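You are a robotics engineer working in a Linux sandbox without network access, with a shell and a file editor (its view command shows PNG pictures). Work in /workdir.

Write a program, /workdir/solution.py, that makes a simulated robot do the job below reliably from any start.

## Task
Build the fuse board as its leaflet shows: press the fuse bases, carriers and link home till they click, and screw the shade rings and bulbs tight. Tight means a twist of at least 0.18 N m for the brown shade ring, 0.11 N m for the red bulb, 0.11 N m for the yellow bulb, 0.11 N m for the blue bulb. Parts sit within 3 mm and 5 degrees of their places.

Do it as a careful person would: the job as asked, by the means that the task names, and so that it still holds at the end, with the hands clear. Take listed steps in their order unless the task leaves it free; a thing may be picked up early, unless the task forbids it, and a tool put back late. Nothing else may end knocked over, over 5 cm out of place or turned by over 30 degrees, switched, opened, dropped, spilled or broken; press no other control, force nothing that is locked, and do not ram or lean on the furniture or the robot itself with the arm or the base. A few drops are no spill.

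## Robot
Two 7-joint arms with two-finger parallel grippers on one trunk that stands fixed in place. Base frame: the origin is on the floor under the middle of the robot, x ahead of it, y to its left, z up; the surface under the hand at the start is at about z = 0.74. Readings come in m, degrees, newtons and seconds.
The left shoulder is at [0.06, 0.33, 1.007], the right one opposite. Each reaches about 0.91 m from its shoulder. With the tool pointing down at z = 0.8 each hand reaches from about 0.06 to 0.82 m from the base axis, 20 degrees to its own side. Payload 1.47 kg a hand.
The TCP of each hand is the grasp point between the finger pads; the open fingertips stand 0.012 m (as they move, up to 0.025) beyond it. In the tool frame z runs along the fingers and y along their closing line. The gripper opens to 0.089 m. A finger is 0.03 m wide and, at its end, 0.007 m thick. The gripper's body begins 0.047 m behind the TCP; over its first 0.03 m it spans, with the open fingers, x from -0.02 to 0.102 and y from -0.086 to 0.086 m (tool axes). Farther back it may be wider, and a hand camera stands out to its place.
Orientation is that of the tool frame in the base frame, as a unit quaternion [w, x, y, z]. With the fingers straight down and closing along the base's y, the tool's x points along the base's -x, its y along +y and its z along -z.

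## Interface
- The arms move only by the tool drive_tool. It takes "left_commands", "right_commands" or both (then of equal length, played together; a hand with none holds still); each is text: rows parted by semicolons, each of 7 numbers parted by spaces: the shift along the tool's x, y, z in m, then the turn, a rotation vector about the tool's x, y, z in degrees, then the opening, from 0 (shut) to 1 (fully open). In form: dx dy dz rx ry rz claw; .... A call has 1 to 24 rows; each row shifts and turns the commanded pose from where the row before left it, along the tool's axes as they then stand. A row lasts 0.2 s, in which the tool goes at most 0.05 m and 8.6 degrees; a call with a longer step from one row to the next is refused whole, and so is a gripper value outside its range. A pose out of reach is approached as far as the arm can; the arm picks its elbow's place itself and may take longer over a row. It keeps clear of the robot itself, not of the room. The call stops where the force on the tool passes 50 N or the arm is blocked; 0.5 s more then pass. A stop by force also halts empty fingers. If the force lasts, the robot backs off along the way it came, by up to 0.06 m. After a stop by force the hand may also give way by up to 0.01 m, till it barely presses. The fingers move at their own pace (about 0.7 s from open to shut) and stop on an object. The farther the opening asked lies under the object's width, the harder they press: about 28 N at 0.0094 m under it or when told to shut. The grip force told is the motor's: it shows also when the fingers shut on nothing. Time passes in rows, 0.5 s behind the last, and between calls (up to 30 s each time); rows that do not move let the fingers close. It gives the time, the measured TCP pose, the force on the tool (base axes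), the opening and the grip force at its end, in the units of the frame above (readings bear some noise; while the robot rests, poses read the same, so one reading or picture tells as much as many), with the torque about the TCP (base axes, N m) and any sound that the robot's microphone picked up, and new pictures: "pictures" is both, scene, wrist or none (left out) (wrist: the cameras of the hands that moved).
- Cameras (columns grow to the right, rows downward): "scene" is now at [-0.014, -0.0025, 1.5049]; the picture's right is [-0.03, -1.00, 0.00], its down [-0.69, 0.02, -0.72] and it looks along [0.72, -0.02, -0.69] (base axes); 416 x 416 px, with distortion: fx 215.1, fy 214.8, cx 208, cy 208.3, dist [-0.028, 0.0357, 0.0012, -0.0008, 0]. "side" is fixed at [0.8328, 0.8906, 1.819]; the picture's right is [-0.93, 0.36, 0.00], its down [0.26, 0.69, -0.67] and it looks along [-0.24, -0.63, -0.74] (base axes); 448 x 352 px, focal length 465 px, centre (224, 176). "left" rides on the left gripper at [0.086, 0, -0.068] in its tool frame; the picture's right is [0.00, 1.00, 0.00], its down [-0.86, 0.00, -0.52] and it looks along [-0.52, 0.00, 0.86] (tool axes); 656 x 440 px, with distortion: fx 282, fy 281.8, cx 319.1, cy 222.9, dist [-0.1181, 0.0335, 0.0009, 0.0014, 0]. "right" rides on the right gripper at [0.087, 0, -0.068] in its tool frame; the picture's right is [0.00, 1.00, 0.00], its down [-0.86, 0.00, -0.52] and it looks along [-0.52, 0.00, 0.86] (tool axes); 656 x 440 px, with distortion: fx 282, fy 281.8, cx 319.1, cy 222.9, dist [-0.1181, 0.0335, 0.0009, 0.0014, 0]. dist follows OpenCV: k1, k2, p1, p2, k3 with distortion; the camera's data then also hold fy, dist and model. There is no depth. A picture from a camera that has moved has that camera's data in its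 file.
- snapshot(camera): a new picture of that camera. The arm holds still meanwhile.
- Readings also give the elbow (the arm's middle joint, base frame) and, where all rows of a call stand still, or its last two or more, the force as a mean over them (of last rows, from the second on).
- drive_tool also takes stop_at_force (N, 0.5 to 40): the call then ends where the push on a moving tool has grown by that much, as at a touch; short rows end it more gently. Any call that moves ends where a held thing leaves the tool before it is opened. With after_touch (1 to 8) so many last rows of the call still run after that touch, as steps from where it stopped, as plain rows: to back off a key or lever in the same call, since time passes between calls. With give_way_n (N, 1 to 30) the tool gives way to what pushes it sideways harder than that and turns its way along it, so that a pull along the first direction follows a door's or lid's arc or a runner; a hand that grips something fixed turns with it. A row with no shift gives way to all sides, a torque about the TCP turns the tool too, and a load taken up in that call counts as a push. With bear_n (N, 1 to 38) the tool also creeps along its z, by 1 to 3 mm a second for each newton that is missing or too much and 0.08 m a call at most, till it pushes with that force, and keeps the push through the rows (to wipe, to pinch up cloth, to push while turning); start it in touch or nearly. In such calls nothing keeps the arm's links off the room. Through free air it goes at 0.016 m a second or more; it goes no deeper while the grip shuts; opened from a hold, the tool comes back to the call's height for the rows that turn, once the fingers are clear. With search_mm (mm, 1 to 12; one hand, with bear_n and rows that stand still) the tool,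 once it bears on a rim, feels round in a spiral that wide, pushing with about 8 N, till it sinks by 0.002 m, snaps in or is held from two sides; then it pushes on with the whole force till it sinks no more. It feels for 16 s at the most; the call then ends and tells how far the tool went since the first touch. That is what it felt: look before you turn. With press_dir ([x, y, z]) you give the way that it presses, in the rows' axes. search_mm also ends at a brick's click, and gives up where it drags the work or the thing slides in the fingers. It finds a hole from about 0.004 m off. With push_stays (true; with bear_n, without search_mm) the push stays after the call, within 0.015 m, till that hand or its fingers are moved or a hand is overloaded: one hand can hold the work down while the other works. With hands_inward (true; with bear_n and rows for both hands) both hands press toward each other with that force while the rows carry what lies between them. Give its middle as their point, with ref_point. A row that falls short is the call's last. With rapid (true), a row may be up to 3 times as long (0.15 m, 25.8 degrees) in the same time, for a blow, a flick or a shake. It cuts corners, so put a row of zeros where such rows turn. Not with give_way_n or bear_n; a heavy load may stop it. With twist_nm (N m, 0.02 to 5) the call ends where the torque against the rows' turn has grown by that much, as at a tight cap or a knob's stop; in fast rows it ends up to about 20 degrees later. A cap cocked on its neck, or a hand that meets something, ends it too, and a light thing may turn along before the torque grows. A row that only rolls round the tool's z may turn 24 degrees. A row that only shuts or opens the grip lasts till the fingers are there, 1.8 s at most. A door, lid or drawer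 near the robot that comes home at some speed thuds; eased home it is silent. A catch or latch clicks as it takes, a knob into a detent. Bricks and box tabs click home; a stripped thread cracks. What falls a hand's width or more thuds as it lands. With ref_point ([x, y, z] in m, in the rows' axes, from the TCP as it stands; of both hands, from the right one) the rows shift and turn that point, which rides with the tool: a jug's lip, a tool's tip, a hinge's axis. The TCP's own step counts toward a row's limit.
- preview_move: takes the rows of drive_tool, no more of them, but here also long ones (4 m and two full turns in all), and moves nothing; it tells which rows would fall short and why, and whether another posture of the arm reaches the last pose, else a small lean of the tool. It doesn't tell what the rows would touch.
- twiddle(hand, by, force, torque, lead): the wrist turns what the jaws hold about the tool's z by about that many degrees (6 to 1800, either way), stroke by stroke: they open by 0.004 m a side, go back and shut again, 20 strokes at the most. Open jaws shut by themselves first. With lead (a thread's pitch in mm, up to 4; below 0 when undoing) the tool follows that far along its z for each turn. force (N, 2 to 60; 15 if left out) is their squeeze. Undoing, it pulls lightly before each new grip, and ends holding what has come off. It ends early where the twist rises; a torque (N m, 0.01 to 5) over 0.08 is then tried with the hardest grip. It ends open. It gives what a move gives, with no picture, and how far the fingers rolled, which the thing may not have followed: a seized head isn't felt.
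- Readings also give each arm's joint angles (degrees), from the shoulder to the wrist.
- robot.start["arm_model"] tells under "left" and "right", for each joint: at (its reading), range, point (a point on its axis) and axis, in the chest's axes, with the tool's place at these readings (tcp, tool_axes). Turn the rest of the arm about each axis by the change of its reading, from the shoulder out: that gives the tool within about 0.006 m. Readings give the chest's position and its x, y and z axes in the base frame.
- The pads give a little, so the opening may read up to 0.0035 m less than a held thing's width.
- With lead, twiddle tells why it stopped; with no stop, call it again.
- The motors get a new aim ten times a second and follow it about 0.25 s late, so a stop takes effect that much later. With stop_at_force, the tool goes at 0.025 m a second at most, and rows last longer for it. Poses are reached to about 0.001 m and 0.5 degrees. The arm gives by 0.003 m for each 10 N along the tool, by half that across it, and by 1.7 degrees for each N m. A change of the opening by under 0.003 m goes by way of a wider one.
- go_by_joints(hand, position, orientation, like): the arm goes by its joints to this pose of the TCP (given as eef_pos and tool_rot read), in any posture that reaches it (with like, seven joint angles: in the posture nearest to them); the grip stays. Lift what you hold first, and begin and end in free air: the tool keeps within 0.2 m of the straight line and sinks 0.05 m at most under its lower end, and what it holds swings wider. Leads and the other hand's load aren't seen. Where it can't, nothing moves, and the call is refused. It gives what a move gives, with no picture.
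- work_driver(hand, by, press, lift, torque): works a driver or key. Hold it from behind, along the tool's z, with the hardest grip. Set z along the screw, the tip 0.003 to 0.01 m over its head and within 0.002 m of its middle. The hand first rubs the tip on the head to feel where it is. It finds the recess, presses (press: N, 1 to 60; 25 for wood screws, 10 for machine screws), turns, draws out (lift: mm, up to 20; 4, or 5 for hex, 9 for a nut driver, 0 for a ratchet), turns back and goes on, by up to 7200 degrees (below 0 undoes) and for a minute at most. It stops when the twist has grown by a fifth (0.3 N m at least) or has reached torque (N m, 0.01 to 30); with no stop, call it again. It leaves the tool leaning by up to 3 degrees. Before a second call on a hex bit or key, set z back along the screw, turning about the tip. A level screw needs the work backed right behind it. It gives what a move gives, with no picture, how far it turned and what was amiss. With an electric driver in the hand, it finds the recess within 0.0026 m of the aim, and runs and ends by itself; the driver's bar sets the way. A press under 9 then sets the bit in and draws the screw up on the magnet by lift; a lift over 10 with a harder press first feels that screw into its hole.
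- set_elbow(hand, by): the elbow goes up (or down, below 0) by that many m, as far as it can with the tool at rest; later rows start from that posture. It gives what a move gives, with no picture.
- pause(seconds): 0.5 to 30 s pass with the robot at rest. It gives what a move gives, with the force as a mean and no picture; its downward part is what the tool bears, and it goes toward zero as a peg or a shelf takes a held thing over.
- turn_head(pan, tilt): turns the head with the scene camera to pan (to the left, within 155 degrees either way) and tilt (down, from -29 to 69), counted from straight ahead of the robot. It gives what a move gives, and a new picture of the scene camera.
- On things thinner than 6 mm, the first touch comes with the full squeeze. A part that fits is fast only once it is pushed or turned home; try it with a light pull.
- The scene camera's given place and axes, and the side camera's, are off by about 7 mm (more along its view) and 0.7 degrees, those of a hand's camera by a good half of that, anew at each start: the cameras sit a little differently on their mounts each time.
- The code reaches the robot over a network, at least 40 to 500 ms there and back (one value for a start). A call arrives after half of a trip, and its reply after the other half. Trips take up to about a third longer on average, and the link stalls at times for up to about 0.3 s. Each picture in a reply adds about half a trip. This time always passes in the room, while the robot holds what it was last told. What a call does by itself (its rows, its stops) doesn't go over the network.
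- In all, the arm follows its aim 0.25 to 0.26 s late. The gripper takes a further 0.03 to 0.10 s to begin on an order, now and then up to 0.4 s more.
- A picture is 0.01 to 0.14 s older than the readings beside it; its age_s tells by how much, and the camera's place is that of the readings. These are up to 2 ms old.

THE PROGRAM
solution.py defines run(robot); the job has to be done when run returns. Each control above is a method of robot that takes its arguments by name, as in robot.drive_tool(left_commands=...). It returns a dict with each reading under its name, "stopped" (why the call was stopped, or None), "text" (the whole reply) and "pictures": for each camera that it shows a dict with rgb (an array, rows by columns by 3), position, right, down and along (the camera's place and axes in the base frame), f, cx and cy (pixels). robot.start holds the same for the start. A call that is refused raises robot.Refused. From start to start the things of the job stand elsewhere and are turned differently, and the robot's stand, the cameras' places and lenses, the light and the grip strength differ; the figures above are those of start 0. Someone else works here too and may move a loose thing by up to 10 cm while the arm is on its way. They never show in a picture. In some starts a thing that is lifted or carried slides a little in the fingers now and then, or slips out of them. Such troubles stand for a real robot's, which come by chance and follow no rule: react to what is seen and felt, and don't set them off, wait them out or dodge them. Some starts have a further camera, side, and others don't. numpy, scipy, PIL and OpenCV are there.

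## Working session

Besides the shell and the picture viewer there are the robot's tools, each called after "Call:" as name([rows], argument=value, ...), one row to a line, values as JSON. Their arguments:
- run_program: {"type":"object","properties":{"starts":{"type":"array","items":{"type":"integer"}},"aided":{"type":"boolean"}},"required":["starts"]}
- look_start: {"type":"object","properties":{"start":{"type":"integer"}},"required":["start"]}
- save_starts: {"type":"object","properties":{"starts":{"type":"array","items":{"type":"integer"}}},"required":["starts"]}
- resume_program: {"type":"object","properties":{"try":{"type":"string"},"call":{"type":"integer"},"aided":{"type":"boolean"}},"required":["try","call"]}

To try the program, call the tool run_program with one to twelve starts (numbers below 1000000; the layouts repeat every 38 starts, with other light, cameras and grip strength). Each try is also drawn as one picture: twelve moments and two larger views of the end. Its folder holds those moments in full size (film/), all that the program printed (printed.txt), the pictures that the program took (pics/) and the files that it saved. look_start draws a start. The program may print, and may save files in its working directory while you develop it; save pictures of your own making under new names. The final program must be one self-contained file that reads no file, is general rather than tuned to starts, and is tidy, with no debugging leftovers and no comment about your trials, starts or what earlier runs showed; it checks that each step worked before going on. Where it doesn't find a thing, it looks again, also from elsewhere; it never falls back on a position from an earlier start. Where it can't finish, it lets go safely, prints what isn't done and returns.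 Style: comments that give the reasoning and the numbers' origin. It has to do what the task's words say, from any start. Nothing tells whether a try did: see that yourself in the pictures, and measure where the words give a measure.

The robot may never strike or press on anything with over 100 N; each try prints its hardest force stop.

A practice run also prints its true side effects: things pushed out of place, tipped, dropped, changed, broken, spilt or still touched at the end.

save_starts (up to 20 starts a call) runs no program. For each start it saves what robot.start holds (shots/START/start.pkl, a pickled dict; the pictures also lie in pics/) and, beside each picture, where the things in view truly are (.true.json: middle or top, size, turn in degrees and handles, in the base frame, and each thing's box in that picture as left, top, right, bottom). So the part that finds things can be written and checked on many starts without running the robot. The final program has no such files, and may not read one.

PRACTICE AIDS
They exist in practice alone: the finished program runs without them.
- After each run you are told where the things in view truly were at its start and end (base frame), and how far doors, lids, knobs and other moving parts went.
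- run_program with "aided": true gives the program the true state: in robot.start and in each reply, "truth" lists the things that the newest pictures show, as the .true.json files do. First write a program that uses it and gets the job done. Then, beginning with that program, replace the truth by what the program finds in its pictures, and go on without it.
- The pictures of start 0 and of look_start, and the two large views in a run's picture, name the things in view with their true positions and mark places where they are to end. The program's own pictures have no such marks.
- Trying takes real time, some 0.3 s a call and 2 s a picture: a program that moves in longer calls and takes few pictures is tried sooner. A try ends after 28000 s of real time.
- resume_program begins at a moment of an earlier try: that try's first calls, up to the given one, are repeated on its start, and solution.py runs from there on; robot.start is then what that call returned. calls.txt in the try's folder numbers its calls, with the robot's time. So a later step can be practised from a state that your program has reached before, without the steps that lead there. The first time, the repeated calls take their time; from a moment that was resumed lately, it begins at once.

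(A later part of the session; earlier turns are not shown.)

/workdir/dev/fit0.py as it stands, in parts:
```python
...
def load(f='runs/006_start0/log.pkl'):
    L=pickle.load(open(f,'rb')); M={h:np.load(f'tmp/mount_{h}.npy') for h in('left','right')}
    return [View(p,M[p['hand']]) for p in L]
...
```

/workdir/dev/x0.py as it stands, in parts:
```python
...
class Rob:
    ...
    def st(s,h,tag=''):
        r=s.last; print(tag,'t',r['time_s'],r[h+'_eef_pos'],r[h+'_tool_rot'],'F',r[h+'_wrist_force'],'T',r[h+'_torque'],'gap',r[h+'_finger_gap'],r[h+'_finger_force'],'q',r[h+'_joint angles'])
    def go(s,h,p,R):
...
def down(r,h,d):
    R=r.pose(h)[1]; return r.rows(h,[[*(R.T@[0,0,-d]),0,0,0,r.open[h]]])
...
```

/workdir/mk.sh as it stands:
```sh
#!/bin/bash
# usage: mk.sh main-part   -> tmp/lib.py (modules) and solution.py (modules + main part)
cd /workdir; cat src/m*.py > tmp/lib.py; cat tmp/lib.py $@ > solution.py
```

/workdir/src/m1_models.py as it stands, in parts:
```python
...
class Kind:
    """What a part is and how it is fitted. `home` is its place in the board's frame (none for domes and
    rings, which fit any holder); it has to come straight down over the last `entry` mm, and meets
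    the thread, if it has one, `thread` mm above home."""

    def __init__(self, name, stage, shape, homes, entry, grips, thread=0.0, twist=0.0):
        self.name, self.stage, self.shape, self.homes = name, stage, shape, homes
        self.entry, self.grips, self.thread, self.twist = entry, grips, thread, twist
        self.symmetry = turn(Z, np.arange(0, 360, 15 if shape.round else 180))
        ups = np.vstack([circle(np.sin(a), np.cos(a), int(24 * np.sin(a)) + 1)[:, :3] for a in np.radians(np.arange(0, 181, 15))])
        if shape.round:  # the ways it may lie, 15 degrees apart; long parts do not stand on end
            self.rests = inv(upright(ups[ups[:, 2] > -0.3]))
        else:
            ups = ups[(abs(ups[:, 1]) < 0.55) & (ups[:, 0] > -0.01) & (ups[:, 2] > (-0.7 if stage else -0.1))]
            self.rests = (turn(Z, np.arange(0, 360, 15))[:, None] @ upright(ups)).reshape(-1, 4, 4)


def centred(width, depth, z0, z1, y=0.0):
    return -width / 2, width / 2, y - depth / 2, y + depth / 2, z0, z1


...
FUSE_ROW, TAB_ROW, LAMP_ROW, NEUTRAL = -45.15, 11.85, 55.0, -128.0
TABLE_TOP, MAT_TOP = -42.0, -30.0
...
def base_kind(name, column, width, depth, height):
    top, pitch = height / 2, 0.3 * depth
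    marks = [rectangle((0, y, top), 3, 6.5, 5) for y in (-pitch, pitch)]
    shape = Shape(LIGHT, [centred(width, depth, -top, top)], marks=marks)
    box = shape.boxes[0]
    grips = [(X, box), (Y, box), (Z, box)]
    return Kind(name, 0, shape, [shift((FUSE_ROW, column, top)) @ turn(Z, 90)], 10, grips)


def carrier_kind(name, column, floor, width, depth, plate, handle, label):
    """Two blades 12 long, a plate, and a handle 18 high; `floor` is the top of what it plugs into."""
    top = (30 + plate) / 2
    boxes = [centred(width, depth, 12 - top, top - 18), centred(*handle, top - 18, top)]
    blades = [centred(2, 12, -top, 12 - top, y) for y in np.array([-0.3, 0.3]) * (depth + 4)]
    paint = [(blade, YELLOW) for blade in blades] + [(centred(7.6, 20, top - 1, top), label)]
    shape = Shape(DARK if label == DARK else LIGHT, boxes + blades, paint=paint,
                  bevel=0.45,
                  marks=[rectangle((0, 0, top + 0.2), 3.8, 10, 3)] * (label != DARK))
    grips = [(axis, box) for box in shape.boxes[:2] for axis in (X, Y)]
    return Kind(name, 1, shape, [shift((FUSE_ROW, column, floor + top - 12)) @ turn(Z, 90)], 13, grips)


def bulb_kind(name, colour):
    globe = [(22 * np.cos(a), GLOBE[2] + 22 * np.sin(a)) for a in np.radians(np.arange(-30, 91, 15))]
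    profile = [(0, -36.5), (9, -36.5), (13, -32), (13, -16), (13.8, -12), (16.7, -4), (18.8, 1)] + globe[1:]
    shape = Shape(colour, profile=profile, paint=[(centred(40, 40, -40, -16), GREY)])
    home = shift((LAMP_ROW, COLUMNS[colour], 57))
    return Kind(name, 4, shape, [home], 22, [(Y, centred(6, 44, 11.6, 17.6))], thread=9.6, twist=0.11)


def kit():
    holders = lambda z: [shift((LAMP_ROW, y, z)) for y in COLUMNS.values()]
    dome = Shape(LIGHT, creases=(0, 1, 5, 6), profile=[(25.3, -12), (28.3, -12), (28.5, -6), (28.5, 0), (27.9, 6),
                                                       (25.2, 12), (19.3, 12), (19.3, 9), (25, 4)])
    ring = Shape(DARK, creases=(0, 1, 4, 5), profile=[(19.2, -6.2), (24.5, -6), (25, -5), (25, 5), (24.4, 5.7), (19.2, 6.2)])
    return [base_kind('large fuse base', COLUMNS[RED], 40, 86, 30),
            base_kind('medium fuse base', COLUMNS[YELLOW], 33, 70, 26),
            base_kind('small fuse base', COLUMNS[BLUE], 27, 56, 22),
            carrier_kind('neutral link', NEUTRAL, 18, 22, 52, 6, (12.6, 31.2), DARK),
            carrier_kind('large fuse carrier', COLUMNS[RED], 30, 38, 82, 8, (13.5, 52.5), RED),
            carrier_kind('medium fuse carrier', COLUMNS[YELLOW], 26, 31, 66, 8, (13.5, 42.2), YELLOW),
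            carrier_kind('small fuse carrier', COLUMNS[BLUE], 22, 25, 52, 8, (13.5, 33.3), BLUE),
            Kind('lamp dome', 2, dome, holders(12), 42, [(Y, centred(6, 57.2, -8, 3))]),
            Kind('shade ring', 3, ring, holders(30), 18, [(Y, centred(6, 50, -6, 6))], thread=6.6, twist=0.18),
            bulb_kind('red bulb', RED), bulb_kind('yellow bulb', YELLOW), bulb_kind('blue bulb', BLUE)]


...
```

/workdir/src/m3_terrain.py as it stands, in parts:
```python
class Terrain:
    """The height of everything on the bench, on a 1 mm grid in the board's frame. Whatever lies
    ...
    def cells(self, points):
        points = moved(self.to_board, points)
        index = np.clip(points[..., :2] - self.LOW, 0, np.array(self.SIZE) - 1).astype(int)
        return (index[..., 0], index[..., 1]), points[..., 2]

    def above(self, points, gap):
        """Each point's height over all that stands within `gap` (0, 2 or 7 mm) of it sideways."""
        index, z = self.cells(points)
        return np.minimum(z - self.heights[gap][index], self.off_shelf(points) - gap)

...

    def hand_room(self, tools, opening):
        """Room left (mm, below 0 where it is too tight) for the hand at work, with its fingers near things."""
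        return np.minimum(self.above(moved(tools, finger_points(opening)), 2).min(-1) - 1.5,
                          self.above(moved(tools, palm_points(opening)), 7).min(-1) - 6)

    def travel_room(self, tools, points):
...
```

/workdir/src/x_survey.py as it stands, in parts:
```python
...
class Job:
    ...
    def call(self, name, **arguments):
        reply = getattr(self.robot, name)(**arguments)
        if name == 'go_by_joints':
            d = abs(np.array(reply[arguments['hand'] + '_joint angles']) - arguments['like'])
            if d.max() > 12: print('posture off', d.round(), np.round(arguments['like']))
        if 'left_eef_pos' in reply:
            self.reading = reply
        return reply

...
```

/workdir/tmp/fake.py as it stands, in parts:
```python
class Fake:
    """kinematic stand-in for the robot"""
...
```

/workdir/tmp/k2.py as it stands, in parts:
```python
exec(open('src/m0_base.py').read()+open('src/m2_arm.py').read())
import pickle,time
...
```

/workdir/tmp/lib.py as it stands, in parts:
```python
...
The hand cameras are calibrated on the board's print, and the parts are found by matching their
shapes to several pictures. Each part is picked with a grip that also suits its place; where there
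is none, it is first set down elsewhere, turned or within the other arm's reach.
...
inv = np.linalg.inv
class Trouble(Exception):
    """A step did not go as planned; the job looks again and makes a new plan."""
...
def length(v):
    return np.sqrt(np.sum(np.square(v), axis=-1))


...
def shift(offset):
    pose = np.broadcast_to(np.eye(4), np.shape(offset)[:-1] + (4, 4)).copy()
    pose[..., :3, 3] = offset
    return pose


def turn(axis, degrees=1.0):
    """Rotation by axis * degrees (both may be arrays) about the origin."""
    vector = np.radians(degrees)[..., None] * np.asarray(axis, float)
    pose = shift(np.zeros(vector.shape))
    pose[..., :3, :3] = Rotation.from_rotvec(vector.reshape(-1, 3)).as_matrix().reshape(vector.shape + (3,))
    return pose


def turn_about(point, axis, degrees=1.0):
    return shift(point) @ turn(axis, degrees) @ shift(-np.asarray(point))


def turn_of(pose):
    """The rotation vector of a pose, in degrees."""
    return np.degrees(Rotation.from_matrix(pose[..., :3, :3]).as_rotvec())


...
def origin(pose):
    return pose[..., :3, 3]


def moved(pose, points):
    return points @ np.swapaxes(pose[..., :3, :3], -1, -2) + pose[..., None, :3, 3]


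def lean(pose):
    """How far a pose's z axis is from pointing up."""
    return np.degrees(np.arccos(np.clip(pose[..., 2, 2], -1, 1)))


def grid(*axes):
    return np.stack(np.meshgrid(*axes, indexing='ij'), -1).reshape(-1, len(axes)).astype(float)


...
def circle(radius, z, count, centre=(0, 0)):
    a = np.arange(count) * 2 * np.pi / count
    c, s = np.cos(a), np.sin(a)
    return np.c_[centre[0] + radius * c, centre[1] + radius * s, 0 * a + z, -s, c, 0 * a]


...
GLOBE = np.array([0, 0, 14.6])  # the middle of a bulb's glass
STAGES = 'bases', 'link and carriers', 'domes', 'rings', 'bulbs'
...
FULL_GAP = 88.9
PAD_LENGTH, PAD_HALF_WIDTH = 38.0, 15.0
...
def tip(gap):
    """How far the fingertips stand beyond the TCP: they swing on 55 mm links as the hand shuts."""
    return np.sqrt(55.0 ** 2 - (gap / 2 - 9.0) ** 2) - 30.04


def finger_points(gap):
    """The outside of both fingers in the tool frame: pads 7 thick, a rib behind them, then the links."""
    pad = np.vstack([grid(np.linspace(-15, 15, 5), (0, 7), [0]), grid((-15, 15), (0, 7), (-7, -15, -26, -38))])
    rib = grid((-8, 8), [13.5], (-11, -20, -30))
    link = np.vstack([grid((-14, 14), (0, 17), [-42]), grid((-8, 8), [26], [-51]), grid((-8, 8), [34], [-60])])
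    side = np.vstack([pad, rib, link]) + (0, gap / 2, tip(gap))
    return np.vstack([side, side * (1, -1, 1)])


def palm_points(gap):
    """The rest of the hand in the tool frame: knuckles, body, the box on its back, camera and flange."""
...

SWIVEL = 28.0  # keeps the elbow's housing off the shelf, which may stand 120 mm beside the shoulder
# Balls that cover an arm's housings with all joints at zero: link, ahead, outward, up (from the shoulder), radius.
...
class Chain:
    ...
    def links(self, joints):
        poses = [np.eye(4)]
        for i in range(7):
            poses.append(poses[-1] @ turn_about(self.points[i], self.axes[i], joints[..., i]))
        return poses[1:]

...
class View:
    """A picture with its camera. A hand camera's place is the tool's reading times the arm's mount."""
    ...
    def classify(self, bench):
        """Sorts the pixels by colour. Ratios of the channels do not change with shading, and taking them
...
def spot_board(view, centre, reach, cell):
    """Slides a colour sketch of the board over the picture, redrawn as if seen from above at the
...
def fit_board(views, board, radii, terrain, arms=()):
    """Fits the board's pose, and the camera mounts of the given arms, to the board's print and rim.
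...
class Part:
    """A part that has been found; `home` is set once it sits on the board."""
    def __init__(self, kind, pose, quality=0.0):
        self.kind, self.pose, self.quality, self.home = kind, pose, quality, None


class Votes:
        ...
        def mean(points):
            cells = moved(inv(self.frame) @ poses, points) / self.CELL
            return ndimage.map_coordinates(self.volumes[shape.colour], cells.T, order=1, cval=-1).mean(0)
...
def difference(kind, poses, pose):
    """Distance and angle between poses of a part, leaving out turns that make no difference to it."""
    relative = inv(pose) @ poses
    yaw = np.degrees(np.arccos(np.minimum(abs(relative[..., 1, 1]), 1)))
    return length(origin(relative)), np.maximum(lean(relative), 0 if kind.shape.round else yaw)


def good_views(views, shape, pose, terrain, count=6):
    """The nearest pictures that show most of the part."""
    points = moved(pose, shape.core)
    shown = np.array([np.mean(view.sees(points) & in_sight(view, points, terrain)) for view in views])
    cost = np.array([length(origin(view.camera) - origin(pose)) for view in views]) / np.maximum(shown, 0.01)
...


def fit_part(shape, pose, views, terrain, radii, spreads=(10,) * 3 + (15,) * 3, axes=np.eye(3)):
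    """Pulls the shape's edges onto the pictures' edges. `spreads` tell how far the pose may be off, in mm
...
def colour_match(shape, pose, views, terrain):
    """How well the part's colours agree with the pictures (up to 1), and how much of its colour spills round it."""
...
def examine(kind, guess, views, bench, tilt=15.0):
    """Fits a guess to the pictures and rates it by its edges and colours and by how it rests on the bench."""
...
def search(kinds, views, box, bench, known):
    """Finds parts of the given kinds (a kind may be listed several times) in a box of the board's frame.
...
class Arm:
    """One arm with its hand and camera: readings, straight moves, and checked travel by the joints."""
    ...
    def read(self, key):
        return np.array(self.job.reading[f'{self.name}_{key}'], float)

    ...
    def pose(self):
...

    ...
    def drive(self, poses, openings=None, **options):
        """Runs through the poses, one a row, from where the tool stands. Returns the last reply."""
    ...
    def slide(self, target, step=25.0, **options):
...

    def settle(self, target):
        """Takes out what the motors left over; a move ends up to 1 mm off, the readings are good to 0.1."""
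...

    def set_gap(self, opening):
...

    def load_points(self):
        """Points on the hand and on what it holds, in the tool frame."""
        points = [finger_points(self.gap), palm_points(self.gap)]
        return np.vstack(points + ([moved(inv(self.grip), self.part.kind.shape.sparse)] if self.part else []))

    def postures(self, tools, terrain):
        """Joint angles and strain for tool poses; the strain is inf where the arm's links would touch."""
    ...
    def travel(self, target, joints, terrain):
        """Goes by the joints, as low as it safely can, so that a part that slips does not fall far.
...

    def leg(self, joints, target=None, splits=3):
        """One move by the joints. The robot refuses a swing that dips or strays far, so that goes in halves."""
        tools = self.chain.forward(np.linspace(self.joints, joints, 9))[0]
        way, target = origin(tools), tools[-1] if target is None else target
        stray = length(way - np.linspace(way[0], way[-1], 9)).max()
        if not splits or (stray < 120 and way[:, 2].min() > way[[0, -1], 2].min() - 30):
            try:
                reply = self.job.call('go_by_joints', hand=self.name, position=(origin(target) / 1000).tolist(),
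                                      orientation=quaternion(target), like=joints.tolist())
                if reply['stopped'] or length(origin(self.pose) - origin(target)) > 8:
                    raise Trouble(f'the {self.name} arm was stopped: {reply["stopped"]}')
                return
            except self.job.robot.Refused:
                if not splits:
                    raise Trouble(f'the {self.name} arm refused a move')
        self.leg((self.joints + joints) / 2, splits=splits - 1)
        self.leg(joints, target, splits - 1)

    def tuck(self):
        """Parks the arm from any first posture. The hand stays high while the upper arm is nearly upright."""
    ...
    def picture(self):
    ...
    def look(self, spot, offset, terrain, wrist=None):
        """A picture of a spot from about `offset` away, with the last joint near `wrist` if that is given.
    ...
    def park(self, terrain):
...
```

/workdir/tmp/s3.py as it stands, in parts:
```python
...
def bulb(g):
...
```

View /workdir/start0/pics/000_side.png

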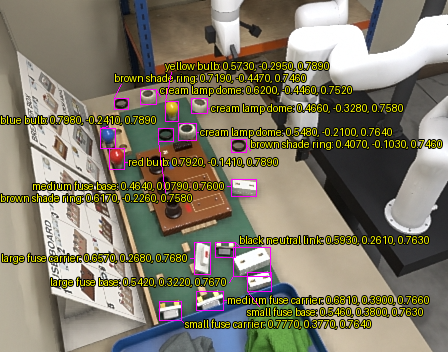

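```bash
cd /workdir; python3 - <<'E'
import re
def sub(f,a,b):
    s=open(f).read(); assert s.count(a)==1,(f,a,s.count(a)); open(f,'w').write(s.replace(a,b))
f='src/m2_arm.py'
s=open(f).read()
i,j=s.index('def finger_points'),s.index('SWIVEL = ')
s=s[:i]+'''# Points on the outside of a finger, from its tip's inner edge: the pad, 7 thick, the rib behind it, the links.
FINGER = np.vstack([grid(np.linspace(-15, 15, 5), (0, 7), [0]), grid((-15, 15), (0, 7), (-7, -15, -26, -38)),
                    grid((-8, 8), [13.5], (-11, -20, -30)), grid((-14, 14), (0, 17), [-42]),
                    grid((-8, 8), [26], [-51]), grid((-8, 8), [34], [-60])])
# The rest of the hand in the tool frame: its body, the box on its back, the camera and the flange.
PALM = np.vstack([grid((-20, 0, 18, 36), np.linspace(-52, 52, 7), [-47]), grid((-28, 37), np.linspace(-50, 50, 5), [-85]),
                  grid((-20, 25), (-56, 56), (-70, -100)), grid([-58], (-16, 16), (-80, -100, -120)),
                  *[grid([x], (-14, 14), [z]) for x, z in ((73, -77), (86, -70), (99, -65), (113, -87), (55, -103))],
                  *[circle(radius, z, 8)[:, :3] for radius, z in ((48, -150), (55, -200), (55, -290))]])


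def finger_points(gap):
    """Both fingers with their knuckles in the tool frame, for one gap or an array of them."""
    gap = np.asarray(gap, float)[..., None, None]
    knuckle = grid((-8, 8), [55], [-35]) + 0.37 * gap * (Y - Z)
    side = np.concatenate([FINGER + gap / 2 * Y + tip(gap) * Z, knuckle], -2)
    return np.concatenate([side, side * (1, -1, 1)], -2)


'''+s[j:]
open(f,'w').write(s)
sub('src/m3_terrain.py','''    def hand_room(self, tools, opening):
        """Room left (mm, below 0 where it is too tight) for the hand at work, with its fingers near things."""
        return np.minimum(self.above(moved(tools, finger_points(opening)), 2).min(-1) - 1.5,
                          self.above(moved(tools, palm_points(opening)), 7).min(-1) - 6)
''','''    def finger_room(self, tools, opening, gap=2):
        """Room left (mm, below 0 where it is too tight) for fingers that work close to things."""
        return self.above(moved(tools, finger_points(opening)), gap).min(-1) - 1.2

    def palm_room(self, tools):
        return self.above(moved(tools, PALM), 7).min(-1) - 6
''')
sub('src/m6_motion.py',"points = [finger_points(self.gap), palm_points(self.gap)]","points = [finger_points(self.gap), PALM]")
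f='src/m1_models.py'
sub(f,'''    """What a part is and how it is fitted. `home` is its place in the board's frame (none for domes and
    rings, which fit any holder); it has to come straight down over the last `entry` mm, and meets
    the thread, if it has one, `thread` mm above home."""

    def __init__(self, name, stage, shape, homes, entry, grips, thread=0.0, twist=0.0):
        self.name, self.stage, self.shape, self.homes = name, stage, shape, homes
        self.entry, self.grips, self.thread, self.twist = entry, grips, thread, twist
''','''    """What a part is and how it is fitted. `homes` are its places in the board's frame. It meets the rim
    of its place `entry` mm above home, and the thread, if it has one, `thread` mm above. `faces` are
    the boxes that the pads may close on, each with its axis; `stances` the turns in which it can be set down."""

    def __init__(self, name, stage, shape, homes, entry, faces, stances, thread=0.0, twist=0.0):
        self.name, self.stage, self.shape, self.homes = name, stage, shape, homes
        self.entry, self.stances, self.thread, self.twist = entry, turn(stances), thread, twist
        self.grips = np.concatenate([grips_on(shape, axis, np.array(box)) for axis, box in faces])
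''')
sub(f,'''    box = shape.boxes[0]
    grips = [(X, box), (Y, box), (Z, box)]
    return Kind(name, 0, shape, [shift((FUSE_ROW, column, top)) @ turn(Z, 90)], 10, grips)''','''    faces = [(axis, shape.boxes[0]) for axis in (X, Y, Z, -Z)]
    return Kind(name, 0, shape, [shift((FUSE_ROW, column, top)) @ turn(Z, 90)], 8.5, faces, [0 * X, 90 * X, 90 * Y])''')
sub(f,'''    grips = [(axis, box) for box in shape.boxes[:2] for axis in (X, Y)]
    return Kind(name, 1, shape, [shift((FUSE_ROW, column, floor + top - 12)) @ turn(Z, 90)], 13, grips)''','''    faces = [(axis, box) for box in shape.boxes[:2] for axis in (X, Y)]
    # It rests on the plate's edge and either the blades or the handle.
    tilts = np.degrees([np.arctan2(12, width / 2 - 1), np.arctan2(18, (handle[0] - width) / 2)])
    return Kind(name, 1, shape, [shift((FUSE_ROW, column, floor + top - 12)) @ turn(Z, 90)], 12, faces, np.outer(tilts, Y))''')
sub(f,"[home], 22, [(Y, centred(6, 44, 11.6, 17.6))], thread=9.6, twist=0.11)","[home], 21, [(Y, centred(16, 44, 6.6, 22.6))], [0 * Y, 77 * Y], thread=9.6, twist=0.11)")
sub(f,"holders(12), 42, [(Y, centred(6, 57.2, -8, 3))]),","holders(12), 41, [(Y, centred(6, 57.2, -8, 3))], [0 * Y]),")
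sub(f,"holders(30), 18, [(Y, centred(6, 50, -6, 6))], thread=6.6","holders(30), 17, [(Y, centred(6, 50, -5, 5))], [0 * Y], thread=6.6")
E
cat > src/m7_plan.py <<'E'

# ---------------------------------------------------------------- planning grips and routes

BACK = 50.0  # the empty hand comes in and leaves along its fingers, from this far
GRIP = np.dtype([('tool', float, (4, 4)), ('width', float), ('opening', float), ('cost', float)])


def grips_on(shape, axis, box):
    """The ways to close the pads on two opposite faces of a box, as the tool's pose in the part's frame."""
    low, high = box[0::2], box[1::2]
    width, frame = abs(axis) @ (high - low), shift((low + high) / 2)
    ahead = X if axis[2] else -Z
    frame[:3, :3] = np.column_stack([np.cross(axis, ahead), axis, ahead])
    face = low + (high - low) * grid(*[[0.5] if along else np.arange(0.04, 1, 0.083) for along in axis])
    area = np.prod(high - low) / width
    found = []
    for angle, side in grid(np.arange(-180, 180, 10), (-9, 0, 9)):
        tools = frame @ turn(Y, angle) @ shift(side * X + np.outer(np.arange(-6, 14, 1.0) - tip(width), Z))
        x, _, z = np.moveaxis(moved(inv(tools), face), -1, 0)
        on_pad = (abs(x) < PAD_HALF_WIDTH - 1) & (z < tip(width) - 1) & (z > tip(width) - PAD_LENGTH)
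        cover = np.minimum(on_pad.mean(1) * max(area / 400, 1), 1)  # 400 mm2 hold as well as the whole pad
        x, y, z = np.moveaxis(moved(inv(tools), shape.skin[::7]), -1, 0)
        in_the_way = (abs(y) > width / 2 + 0.8) & (abs(x) < PAD_HALF_WIDTH + 2) & (z < tip(width) + 2) | (z < -40)
        lever = length((on_pad @ face / np.maximum(on_pad.sum(1), 1)[:, None])[:, :2])
        usable = np.flatnonzero((cover > 0.55) & ~in_the_way.any(1) & (lever < 14))
        if len(usable):  # from the shallowest grip that holds to the shallowest that covers most
            for i in np.unique(np.linspace(usable[0], usable[np.argmax(cover[usable])], 3).round().astype(int)):
                for spare in {min(spare, FULL_GAP - width) for spare in (7, 14)}:
                    cost = 4 * (1 - cover[i]) + lever[i] / 8 + abs(side) / 45 + (14 - spare) ** 2 / 40
                    found.append((tools[i], width, width + spare, cost))
    return np.array(found, GRIP)


def grip_costs(arms, kind, grips, pose, rise, terrain):
    """The cost of each grip on a part at `pose`, by arm, grip and symmetry; inf where the hand cannot get
    there, come in along its fingers, and raise the part by `rise`."""
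    tools = (pose @ kind.symmetry @ grips['tool'][:, None]).reshape(-1, 4, 4)
    slant = 180 - lean(tools)
    width, opening = (np.repeat(grips[key], len(kind.symmetry)) for key in ('width', 'opening'))
    at, back = np.flatnonzero(slant < 62), shift(-BACK * Z)
    for room in (lambda: terrain.finger_room(tools[at], width[at]), lambda: terrain.finger_room(tools[at], opening[at]),
                 lambda: terrain.palm_room(tools[at]), lambda: terrain.palm_room(tools[at] @ back),
                 lambda: terrain.finger_room(tools[at] @ back, opening[at])):
        at = at[room() > 0]
    costs = np.full((len(arms), len(tools)), np.inf)
    if len(at):
        cramped = np.clip(1 - terrain.finger_room(tools[at], opening[at], 7) / 2, 0, 1.5)
        ends = np.concatenate([tools[at], tools[at] @ back, shift(rise * Z) @ tools[at]])
        for arm, cost in zip(arms, costs):
            joints, strain = (np.array(np.split(values, 3)) for values in arm.postures(ends, terrain))
            smooth = np.ptp(joints, axis=0).max(1) < 45
            cost[at] = np.where(smooth, (slant[at] / 35) ** 2 + cramped + 1.5 * strain.max(0), np.inf)
    return costs.reshape(len(arms), len(grips), -1)


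def home_costs(arms, kind, grips, home, terrain):
    """The same for fitting the part. A thread is started with the grip that brought the part, so that
    grip has to be free to turn on clockwise by three steps of the symmetry, 45 degrees."""
    costs = grip_costs(arms, kind, grips, shift(kind.thread * Z) @ home, kind.entry - kind.thread + 15, terrain)
    return np.max([np.roll(costs, steps, -1) for steps in range(4 if kind.thread else 1)], 0)


def free_poses(kind, terrain):
    """Poses in which the part can be set down: on clear, level spots in front of and between the arms."""
    heights, board = terrain.heights[0], inv(terrain.to_board)
    spots = grid(np.arange(-310, 120, 10), np.arange(-380, 381, 10), (TABLE_TOP, MAT_TOP))
    points = moved(board, spots)
    clear = np.zeros(len(spots))
    for level in (TABLE_TOP, MAT_TOP):
        room = cv2.distanceTransform(np.uint8(heights == level), cv2.DIST_L2, 5)
        clear += room[terrain.cells(points)[0]] * (spots[:, 2] == level)
    worth = np.where(clear > length(kind.shape.hull[:, :2]).max() + 12, np.minimum(clear, 80), -np.inf)
    chosen = {np.argmax(worth - 0.2 * length(points[:, :2] - (430, y))) for y in (-150, 0, 150)}
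    poses = []
    for stance, spot in itertools.product(kind.stances, sorted(chosen)):
        yaws = [0] if kind.shape.round and lean(stance) < 1 else np.arange(0, 360, 30)
        height = -moved(stance, kind.shape.hull)[:, 2].min()
        poses += list(shift(points[spot] + height * Z) @ turn(Z, yaws) @ stance)
    return np.array(poses)


class Move:
    """One pick and place: `grip` includes the symmetry; `target` is a home or a pose to set the part down in."""

    def __init__(self, arm, part, grip, target, home=None):
        self.arm, self.part, self.grip, self.target, self.home = arm, part, grip, target, home


def plan_move(arms, part, board, home, terrain, stops):
    """The first move of the cheapest way to a home (or, with no home, to anywhere free) that sets the
    part down at most `stops` times. Returns None if there is no such way."""
    kind, grips = part.kind, part.kind.grips
    picks = grip_costs(arms, kind, grips, part.pose, 30, terrain) + grips['cost'][:, None]
    first = picks.min(-1)
    if np.isinf(first).all():
        return None
    if home is not None:
        last = home_costs(arms, kind, grips, board @ home, terrain).min(-1)
    if not stops:
        targets, totals = [board @ home], (first + last)[None]
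    else:
        targets = free_poses(kind, terrain)
        useful = np.isfinite(first if home is None else np.minimum(first, last)).any(0) | (stops > 1)
        costs = np.full((len(targets),) + first.shape, np.inf)
        for cost, target in zip(costs, targets):
            cost[:, useful] = grip_costs(arms, kind, grips[useful], target, 30, terrain).min(-1)
        rest = lean(targets) / 30 if home is None else (costs + last + grips['cost']).min((1, 2))
        for _ in range(stops - 1):
            onward = (costs + rest[:, None, None]).min(0) + grips['cost']
            rest = (costs + onward).min((1, 2))
        totals = first + costs + rest[:, None, None]
    if np.isinf(totals).all():
        return None
    target, arm, index = np.unravel_index(totals.argmin(), totals.shape)
    grip = grips[index].copy()
    grip['tool'] = kind.symmetry[picks[arm, index].argmin()] @ grip['tool']
    move = Move(arms[arm], part, grip, targets[target], None if stops else home)
    move.cost = totals.min()
    return move
E
cat > tmp/p1.py <<'E'
exec(open('tmp/lib.py').read()); exec(open('tmp/ld.py').read()); exec(open('tmp/fake.py').read())
t0=time.time(); K=kit(); KN={k.name:k for k in K}; print(time.time()-t0,[len(k.grips) for k in K])
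for s in map(int,sys.argv[1:]):
    board,F=pickle.load(open(f'data/found{s}.pk','rb')); parts=[Part(KN[n],p,q) for n,p,q in F]
    job=types.SimpleNamespace(reading=Fake(s).start); arms=[Arm(job,'left'),Arm(job,'right')]; out=[]; t0=time.time()
    for k in K:
        for h in k.homes:
            c=sorted([p for p in parts if p.kind is k and p.home is None],key=lambda p:-p.pose[1,3])
            if not c: continue
            p=c[0]; ter=Terrain(board,[q for q in parts if q is not p]); txt=''
            for it in range(4):
                for stops in (0,1,2):
                    m=plan_move(arms,p,board,h,ter,stops)
                    if m: break
                if not m: txt+=f' NONE(l{lean(p.pose):.0f} {origin(inv(board)@p.pose).round()})'; break
                txt+=f" {m.arm.name[0]}{m.grip['width']:.0f}/{180-lean(p.pose@m.grip['tool']):.0f}/{m.cost:.1f}"; p.pose=m.target
                if not stops: break
            p.pose=board@h; p.home=h; out.append(''.join(w[0] for w in k.name.split())+txt)
    print(s,round(time.time()-t0),origin(board).round(),' | '.join(out),flush=True)
E
./mk.sh src/x_survey.py; python3 tmp/p1.py 0 1
```

```text
2.2646803855895996 [1248, 1784, 1976, 1278, 896, 1272, 1300, 648, 648, 648, 648, 648]
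0 17 [633.   5. 782.] lfb l40/0/0.0 | mfb r70/10/0.1 | sfb l56/0/0.0 | nl l52/5/10.3 l52/15/6.5 l31/40/2.6 | lfc l14/33/1.8 | mfc l66/6/6.5 l66/16/6.2 r14/40/1.3 | sfc NONE(l106 [143. 371. -16.]) | ld l57/10/0.6 | ld r57/4/0.5 | ld r57/10/1.1 | sr l50/0/0.7 | sr r50/10/1.5 | sr r50/20/2.5 | rb r44/21/1.3 | yb r44/10/0.5 | bb r44/18/0.6
1 10 [583.   5. 782.] mfb l70/0/0.0 | sfb l27/10/0.3 | nl l52/3/7.6 l52/15/6.5 l31/40/2.6 | lfc l14/0/0.1 | mfc l14/0/0.0 | sfc NONE(l106 [135.  78. -18.]) | ld r57/10/0.8 | ld r57/10/0.4 | sr r50/10/1.7 | sr r50/0/0.8 | sr r50/10/2.0 | rb r44/20/0.7 | yb r44/10/0.2 | bb r44/2/0.0
```

```bash
cd /workdir; cat > src/m8_job.py <<'E'

# ---------------------------------------------------------------- the job

WHOLE_BENCH = -350, 250, -530, 425, -45, 55
SURVEY = {'left': [(-170, 20), (-170, 180), (-170, 340), (-30, 380), (-30, 220), (110, 360), (110, 210), (110, 50)],
          'right': [(-210, -80), (-210, -250), (-190, -410), (-60, -250), (-50, -420), (100, -420), (100, -270), (110, -110)]}
SQUEEZE = 10.0  # asking for a gap this far under the part's width gives the full grip


class Job:
    def __init__(self, robot):
        self.robot, self.reading = robot, robot.start
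        self.arms = [Arm(self, 'left'), Arm(self, 'right')]
        self.kinds, self.parts, self.board = kit(), [], None
        self.clicks = 0

    def call(self, name, **arguments):
        reply = getattr(self.robot, name)(**arguments)
        if 'left_eef_pos' in reply:
            self.reading = reply
        self.clicks += 'heard' in reply['text'] and 'snap' in reply['text']
        return reply

    def other(self, arm):
        return self.arms[1 - self.arms.index(arm)]

    def on_board(self, *point):
        return moved(self.board, np.array([point], float))[0]

    def terrain(self, *without):
        return Terrain(self.board, [part for part in self.parts if part not in without])

    def bench(self):
        return Terrain(self.board, [part for part in self.parts if part.home is not None])

    def nearest_arm(self, point):
        return min(self.arms, key=lambda arm: length(arm.chain.shoulder - point))

    # ------------------------------------------------------------ looking

    def calibrate(self):
        """Finds the board, and both hand cameras' mounts, from pictures taken with the wrist turned all round."""
        self.board = shift(origin(spot_board(View(self.reading['pictures']['scene']), np.array([620, 0, 782]), 220, 4)[1]))
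        for arm in self.arms:
            arm.tuck()
        views = []
        for arm, side in zip(self.arms, (1, -1)):
            self.other(arm).park(self.terrain())
            for (x, y), wrist in (((-70, 0), 120), ((0, 90), 40), ((40, 10), -40), ((-60, -60), -120)):
                views.append(arm.look(self.on_board(-15, 20 * side, 0), np.array([x, y * side, 225]), self.terrain(), wrist))
                if len(views) == 1:
                    self.board = spot_board(views[0], origin(self.board), 60, 2)[1]
            self.board, share = fit_board(views, self.board, (12, 9, 6, 4, 3, 2), self.terrain(), self.arms[:len(views) // 4])
        if share < 0.6:
            raise Trouble('the board was not found')
        return views

    def look_at(self, arm, spots, offsets):
        terrain, views = self.terrain(), []
        self.other(arm).park(terrain)
        for spot, offset in itertools.product(spots, offsets):
            try:
                views.append(arm.look(spot, np.array(offset), terrain))
            except Trouble as trouble:
                print(f'One picture left out: {trouble}')
        return views

    def missing(self):
        return [kind for kind in self.kinds for _ in kind.homes[sum(part.kind is kind for part in self.parts):]]

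    def take_stock(self, views, box):
        """Checks the loose parts in a box of the board's frame against new pictures, and seeks the missing."""
        bench = self.bench()
        for view in views:
            view.classify(bench)
        for part in list(self.parts):
            place = origin(inv(self.board) @ part.pose)
            if part.home is None and np.all((place > box[0::2]) & (place < box[1::2])):
                if len(good_views(views, part.kind.shape, part.pose, bench)) > 1:
                    if examine(part.kind, part.pose, views, bench).quality < 0.75 * part.quality:
                        self.parts.remove(part)
        if self.missing():
            self.parts += search(self.missing(), views, box, bench, self.parts)

    def survey(self, views=(), offset=(0, 0, 280)):
        views = list(views)
        for arm in self.arms[::-1]:
            views += self.look_at(arm, [self.on_board(x, y, MAT_TOP) for x, y in SURVEY[arm.name]], [offset])
        self.take_stock(views, np.array(WHOLE_BENCH))

    def look_again(self, part):
        """Forgets a part's place and seeks it nearby, as far as someone may have moved it."""
        self.parts.remove(part)
        x, y, _ = origin(inv(self.board) @ part.pose)
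        spot = self.on_board(x, y, MAT_TOP)
        views = self.look_at(self.nearest_arm(spot), [spot], [(-90, 0, 260), (0, 90, 260), (40, 0, 270), (0, -90, 260)])
        self.take_stock(views, np.array([x - 160, x + 160, y - 160, y + 160, -45, 80]))

    def confirm(self, part, view):
        """Checks in a close picture that a part still lies where it did, and refines its place."""
        shape, terrain = part.kind.shape, self.terrain(part)
        view.classify(self.bench())
        pose, share = fit_part(shape, part.pose, [view], terrain, (9, 6, 4, 3, 2, 2), (5, 5, 0.1, 0.3, 0.3, 5))
        agreement, spill = colour_match(shape, pose, [view], terrain)
        self.note('confirm', share, agreement, spill, difference(part.kind, pose, part.pose))
        if share < 0.4 or agreement < -0.2 or spill > 0.4:
            raise Trouble(f'the {part.kind.name} is not where it was')
        part.pose = pose

    def measure_grip(self, arm, terrain):
        """Finds how the part sits in the hand. It can only have slid along the pads or turned on them."""
        view, kind = arm.picture(), arm.part.kind
        expected, axes = arm.pose @ inv(arm.grip), arm.pose[:3, :3]
        spreads = 5, 0.1, 5, 0.1, 10, 0.1
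        pose, share = fit_part(kind.shape, expected, [view], terrain, (10, 7, 5, 3, 2, 2), spreads, axes)
        if share < 0.6:
            for x, z, angle in grid((-7, 0, 7), (-6, 0, 6, 12), (-15, 0, 15)):
                guess = shift(axes @ (x, 0, z)) @ turn_about(origin(expected), axes[:, 1], angle) @ expected
                other = fit_part(kind.shape, guess, [view], terrain, (12, 8, 5, 3, 2, 2), spreads, axes)
                if other[1] > share + 0.03:
                    pose, share = other
        self.note('grip', share, (origin(pose) - origin(expected)) @ axes, turn_of(pose @ inv(expected)) @ axes)
        if share < 0.3:
            raise Trouble(f'the {kind.name} is not seen in the hand')
        arm.grip = inv(pose) @ arm.pose

    def inspect(self, arm, part):
        """A picture of the board, which may shift within its stops. Returns how far the part is from home."""
        view = arm.look(origin(self.board @ part.home) * (1, 0.7, 1), np.array([-130, 0, 190]), self.terrain())
        board, share = fit_board([view], self.board, (5, 3, 2, 2), self.terrain())
        self.note('board', share, origin(inv(self.board) @ board), turn_of(inv(self.board) @ board)[2])
        if share > 0.5:
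            self.board = board
        for other in self.parts:
            if other.home is not None:
                other.pose = self.board @ other.home
        pose, share = fit_part(part.kind.shape, part.pose, [view], self.terrain(part), (6, 4, 3, 2, 2), (0.1, 0.1, 5, 1, 1, 1))
        self.note('seat', share, origin(pose) - origin(part.pose), lean(pose))
        return (origin(pose) - origin(part.pose))[2] if share > 0.4 else np.inf

    # ------------------------------------------------------------ handling

    def pick(self, move):
        arm, part, grip, terrain = move.arm, move.part, move.grip, self.terrain()
        self.other(arm).park(terrain)
        arm.set_gap(grip['opening'])
        arm.go(part.pose @ grip['tool'] @ shift(-BACK * Z), terrain)
        self.confirm(part, arm.picture())
        tool = part.pose @ grip['tool']
        arm.slide(tool @ shift((10 - BACK) * Z))
        if not arm.slide(tool, 5, stop_at_force=6)['stopped']:
            arm.settle(tool)
            arm.set_gap(max(grip['width'] - SQUEEZE, 0))
            self.note('gap', arm.gap - grip['width'])
            if -4.5 < arm.gap - grip['width'] < 2:
                arm.part, arm.grip, arm.held = part, grip['tool'], grip
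                arm.slide(shift(30 * Z) @ arm.pose, 10)
                return
        arm.set_gap(grip['opening'])
        arm.slide(arm.pose @ shift(-BACK * Z))
        raise Trouble(f'the fingers did not get hold of the {part.kind.name}')

    def bring(self, arm, target, rise, costs_of):
        """Carries the held part to `rise` above its target, and returns the tool's pose at the target.
        The part may slide in the fingers on the way, so its place in the hand is measured there."""
        terrain = self.terrain(arm.part)
        for _ in range(3):
            arm.held['tool'] = arm.grip
            costs = costs_of([arm], arm.part.kind, arm.held[None], terrain)[0, 0]
            if np.isinf(costs).all():
                raise Trouble(f'the {arm.part.kind.name} has slid too far in the fingers')
            turned = target @ arm.part.kind.symmetry[np.argmin(costs)]
            arm.go(shift(rise * Z) @ turned @ arm.grip, terrain)
            before = arm.grip
            self.measure_grip(arm, terrain)
            if max(np.divide(difference(arm.part.kind, inv(arm.grip), inv(before)), (2.5, 4))) < 1:
                return turned @ arm.grip
        raise Trouble(f'the {arm.part.kind.name} keeps sliding in the fingers')

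    def let_go(self, arm):
        arm.part.pose, arm.part = arm.pose @ inv(arm.grip), None
        arm.set_gap(arm.held['opening'])
        arm.slide(arm.pose @ shift(-BACK * Z), 12)

    def set_down(self, arm, target):
        part = arm.part
        tool = self.bring(arm, target, 30, lambda arms, kind, grips, terrain: grip_costs(arms, kind, grips, target, 30, terrain))
        arm.slide(shift(4 * Z) @ tool)
        arm.settle(shift(4 * Z) @ tool)
        arm.slide(shift(-3 * Z) @ tool, 0.6, stop_at_force=2.5)
        self.note('down', origin(arm.pose) - origin(tool))
        self.let_go(arm)
        part.pose = target

    def insert(self, arm, home):
        part, kind = arm.part, arm.part.kind
        depth = kind.entry - kind.thread
        tool = self.bring(arm, shift(kind.thread * Z) @ self.board @ home, depth + 15,
                          lambda arms, kind, grips, terrain: home_costs(arms, kind, grips, self.board @ home, terrain))
        height = lambda: (origin(arm.pose) - origin(tool))[2]
        arm.slide(shift((depth + 3) * Z) @ tool)
        arm.settle(shift((depth + 3) * Z) @ tool)
        clicks = self.clicks
        arm.slide(shift(-4 * Z) @ tool, 1 if depth < 20 else 2, stop_at_force=5)
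        self.note('lowered', origin(arm.pose) - origin(tool), arm.read('wrist_force'))
        if height() > (depth - 3 if kind.stage < 2 else 3):
            down = (-Z @ arm.pose[:3, :3]).tolist()
            reply = arm.drive([arm.pose] * 2, bear_n=14 if kind.stage < 2 else 8, search_mm=3, press_dir=down)
            self.note('searched', origin(arm.pose) - origin(tool), reply['text'][:300])
            if height() > depth - 2:
                arm.slide(shift((depth + 15) * Z) @ tool)
                raise Trouble(f'the {kind.name} did not go in')
        if kind.stage < 2:
            arm.slide(shift(-(height() + 10) * Z) @ arm.pose, 1, stop_at_force=20)
            self.note('pressed', origin(arm.pose) - origin(tool), arm.read('wrist_force'), self.clicks - clicks)
        if kind.thread:
            self.start_thread(arm, origin(self.board @ home))
        self.let_go(arm)
        part.home, part.pose = home, self.board @ home
        part.fast = kind.stage == 2 or self.clicks > clicks

    # ------------------------------------------------------------ screwing

    def stroke(self, arm, centre, poses):
        """Turns the gripped part through the poses, following the thread down. True if the twist rose."""
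        drop = np.arange(1, len(poses) + 1)[:, None] * 7.5 * 3 / 360 * Z  # the threads' leads are 2 and 4 mm
        reply = arm.drive(list(shift(-drop) @ poses), twist_nm=0.08)
        return bool(reply['stopped'])

    def twist(self, arm, centre):
        """The torque with which the part resists being turned clockwise, about its own axis."""
        lever = (origin(arm.pose) - centre) / 1000
        return (arm.read('torque') + np.cross(lever, arm.read('wrist_force')))[2]

    def start_thread(self, arm, centre):
        terrain = self.terrain(arm.part)
        poses = turn_about(centre, Z, -7.5 * np.arange(1, 17)) @ arm.pose
        free = np.isfinite(arm.postures(poses, terrain)[1]) & (terrain.palm_room(poses) > 0)
        free &= terrain.finger_room(poses, arm.held['opening']) > 0
        count = max(np.argmin(np.r_[free, False]), 4)
        self.note('start', count, self.stroke(arm, centre, poses[:count]), self.twist(arm, centre), arm.read('wrist_force'))

    def screw(self, part):
        """Turns the part stroke by stroke until it resists with well over the twist asked."""
        kind, centre = part.kind, origin(part.pose)
        width = kind.grips['width'][0]
        arm, poses = plan_strokes(self.arms, part, self.terrain(part))
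        self.note('strokes', arm.name, len(poses), 180 - lean(poses[0]))
        terrain = self.terrain()
        self.other(arm).park(terrain)
        arm.set_gap(width + 12)
        arm.go(poses[0] @ shift(-BACK * Z), terrain)
        blocked, turned = arm.slide(poses[0], 5, stop_at_force=8)['stopped'], 0.0
        while not (blocked or part.fast or turned > 2000):
            arm.set_gap(width - SQUEEZE)
            start, slack = arm.pose, self.twist(arm, centre)
            if self.stroke(arm, centre, poses[1:] @ inv(poses[0]) @ start):
                twists = []
                while len(twists) < 12 and not part.fast:
                    arm.drive([turn_about(centre, Z, -2) @ arm.pose])
                    twists.append(self.twist(arm, centre))
                    part.fast = twists[-1] > kind.twist + 0.2
                self.note('twists', turned, slack, np.array(twists))
            turned -= turn_of(arm.pose @ inv(start))[2]
            arm.set_gap(width + 12)
            if not part.fast:
                done = np.argmin(length(turn_of(inv(arm.pose) @ poses)))
                arm.drive(poses[:max(done, 1)][::-1])
        self.note('turned', turned)
        arm.slide(arm.pose @ shift(-BACK * Z), 12)
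        if not part.fast:
            raise Trouble(f'the {kind.name} did not get tight')
        return arm

    # ------------------------------------------------------------ order of work

    def choose(self, stage):
        """The next move: by the leaflet's order, with as few set-downs as can be."""
        taken = [part.home for part in self.parts]
        for kind in [kind for kind in self.kinds if kind.stage == stage]:
            loose = sorted([part for part in self.parts if part.kind is kind and part.home is None], key=lambda part: -part.pose[1, 3])
            for home in [home for home in kind.homes if not any(home is other for other in taken)]:
                for stops, part in itertools.product(range(3), loose):
                    move = plan_move(self.arms, part, self.board, home, self.terrain(part), stops)
                    if move:
                        return move

    def carry_out(self, move):
        arm, part = move.arm, move.part
        self.note('move', part.kind.name, arm.name, move.grip['width'], 180 - lean(part.pose @ move.grip['tool']), move.home is None, move.cost)
        self.pick(move)
        if move.home is None:
            return self.set_down(arm, move.target)
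        self.insert(arm, move.home)
        if part.kind.thread:
            arm = self.screw(part)
        self.inspect(arm, part)

    def build(self):
        self.survey(self.calibrate())
        for stage in range(len(STAGES)):
            for _ in range(16):
                move = self.choose(stage)
                if not move:
                    break
                try:
                    self.carry_out(move)
                except Trouble as trouble:
                    print('TROUBLE', trouble)
                    if move.arm.part:
                        if move.arm.gap > move.arm.held['width'] - 5:
                            return
                        move.arm.part = None
                    self.look_again(move.part)
        for arm in self.arms:
            arm.park(self.terrain())
E
cat >> src/m7_plan.py <<'E'


def plan_strokes(arms, part, terrain):
    """An arm, and tool poses 7.5 degrees apart, for a clockwise stroke on a ring or bulb. Where the arm is
    too short for an upright tool, the tool leans, and the part touches the pads near their low corner.
    That corner has to clear the dome under a ring, and lies 10 mm under the middle of a bulb's glass."""
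    width, corner = part.kind.grips['width'][0], -3.4 if part.kind.stage == 3 else GLOBE[2] - 10
    best = np.inf, None, None
    for arm, slant in itertools.product(arms, (0, 8, -8, 15, -15, 22, -22, 28, -28)):
        touch = -9 * np.sign(slant) * X + tip(width) * Z
        tool = shift((corner + 6 * np.sin(np.radians(abs(slant)))) * Z) @ turn(Y, 180 - slant) @ shift(-touch)
        poses = shift(origin(part.pose)) @ turn(Z, -7.5 * np.arange(72)) @ tool
        joints, strain = arm.postures(poses, terrain)
        strain += arm.postures(poses @ shift(-BACK * Z), terrain)[1] / 2
        strain[(terrain.finger_room(poses, width + 12) < 0) | (terrain.palm_room(poses) < 0)] = np.inf
        for first, count in itertools.product(range(48), (7, 10, 13, 17, 21)):
            cost = strain[first:first + count].max() + abs(slant) / 25 + 25 / count
            if cost < best[0] and abs(np.diff(joints[first:first + count], axis=0)).max() < 25:
                best = cost, arm, poses[first:first + count]
    if best[1] is None:
        raise Trouble(f'no room to turn the {part.kind.name}')
    return best[1:]
E
python3 - <<'E'
def sub(f,a,b):
    s=open(f).read(); assert s.count(a)==1,(f,a,s.count(a)); open(f,'w').write(s.replace(a,b))
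sub('src/m6_motion.py','''    def leg(self, joints, target=None''','''    def go(self, target, terrain):
        """A short way is a straight move; a longer one goes by the joints."""
        change = inv(self.pose) @ target
        if length(origin(change)) < 25 and length(turn_of(change)) < 20:
            return self.slide(target)
        joints, strain = self.postures(target[None], terrain)
        if np.isinf(strain[0]):
            raise Trouble(f'out of the {self.name} arm\\'s reach')
        self.travel(target, joints[0], terrain)

    def leg(self, joints, target=None''')
sub('src/m5_find.py',"self.kind, self.pose, self.quality, self.home = kind, pose, quality, None","self.kind, self.pose, self.quality, self.home, self.fast = kind, pose, quality, None, False")
E
cat > src/x_debug.py <<'E'

import time, pickle, traceback
np.set_printoptions(suppress=True, precision=2, linewidth=200)
LOG = []
def fmt(v):
    if isinstance(v, (float, np.floating)): return f'{v:.2f}'
    if isinstance(v, tuple): return '(' + ' '.join(map(fmt, v)) + ')'
    return str(v)
def note(self, *values):
    LOG.append(f"{self.ncalls} " + ' '.join(map(fmt, values)))
    open('notes.txt', 'a').write(LOG[-1] + '\n')
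Job.note, Job.ncalls = note, 0
_call = Job.call
def call(self, name, **kw):
    reply = _call(self, name, **kw)
    self.ncalls += 1
    open('replies.txt', 'a').write(f"{self.ncalls} {name} { {k: v for k, v in kw.items() if 'commands' not in k and k not in ('position', 'orientation', 'like')} } " + ' | '.join(l for l in reply['text'].split('\n') if not l.startswith(('left_', 'right_', 'chest', 'head ')))[:400] + '\n')
    if reply['stopped'] and 'stop_at_force' not in kw and 'twist_nm' not in kw: self.note('STOP', name, reply['stopped'])
    for w in ('thud', 'crack'):
        if w in reply['text']: self.note('HEARD', w)
    return reply
Job.call = call
def dump(self, name):
    pickle.dump(dict(board=self.board, mounts=[a.mount for a in self.arms], colours=[getattr(a, 'table_colour', None) for a in self.arms], n=self.ncalls,
        parts=[(p.kind.name, p.pose, p.quality, None if p.home is None else [h is p.home for h in p.kind.homes].index(True), p.fast) for p in self.parts]), open(name, 'wb'))
_choose = Job.choose
def choose(self, *a):
    dump(self, f'state{self.ncalls}.pk')
    return _choose(self, *a)
Job.choose = choose
_print = print
def print(*a):
    open('notes.txt', 'a').write('PRINT ' + ' '.join(map(str, a)) + '\n'); _print(*a)
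def restore(job, run, n, start):
    D = pickle.load(open(f'/workdir/runs/{run}_start{start}/state{n}.pk', 'rb')); K = {k.name: k for k in job.kinds}
    job.board, job.ncalls = D['board'], D['n']
    for a, m, c in zip(job.arms, D['mounts'], D['colours']): a.mount, a.table_colour = m, c
    for name, pose, q, h, fast in D['parts']:
        job.parts.append(Part(K[name], pose, q)); job.parts[-1].fast = fast
        if h is not None: job.parts[-1].home = K[name].homes[h]
    job.calibrate = lambda: []
    first = job.survey
    def skip(*a, **k): job.survey = first
    job.survey = skip
def run(robot):
    if 'arm_model' not in robot.start:
        r, s, n = open('/workdir/tmp/resume.txt').read().split()
        now = robot.start; robot.start = pickle.load(open(f'/workdir/shots/{s}/start.pkl', 'rb'))
        job = Job(robot); job.reading = now
        for a in job.arms: a.opening = a.gap
        restore(job, r, n, s)
    else:
        job = Job(robot)
    try:
        job.build()
    except Exception:
        print(traceback.format_exc()[-900:])
    print('fast', sum(p.fast for p in job.parts), 'calls', job.ncalls, 'cpu', round(time.process_time()), 'sim', job.reading['time_s'])
E
./mk.sh src/x_debug.py; python3 - <<'E'
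exec(open('/workdir/tmp/lib.py').read())
np.set_printoptions(suppress=True, precision=2)
for slant in (22,-22):
    touch=-9*np.sign(slant)*X+tip(50)*Z
    tool=shift(6*np.sin(np.radians(abs(slant)))*Z)@turn(Y,180-slant)@shift(-touch)
    print(moved(tool,np.array([(-15,0,tip(50)),(15,0,tip(50))])))
import pickle; print(pickle.load(open('/workdir/shots/0/start.pkl','rb'))['arm_model']['left']['range'])
E
```

```text
[[  5.56   0.     4.5 ]
 [-22.25   0.    -6.74]]
[[22.25  0.   -6.74]
 [-5.56  0.    4.5 ]]
[[-175.0, 175.0], [-116.0, 118.0], [-175.0, 175.0], [-3.0, 181.0], [-175.0, 175.0], [-95.0, 178.0], [-175.0, 175.0]]
```

```bash
cd /workdir; sed -i 's/touch = -9 \* np.sign(slant)/touch = 9 * np.sign(slant)/' src/m7_plan.py; ./mk.sh src/x_debug.py
```

```text
(no output)
```

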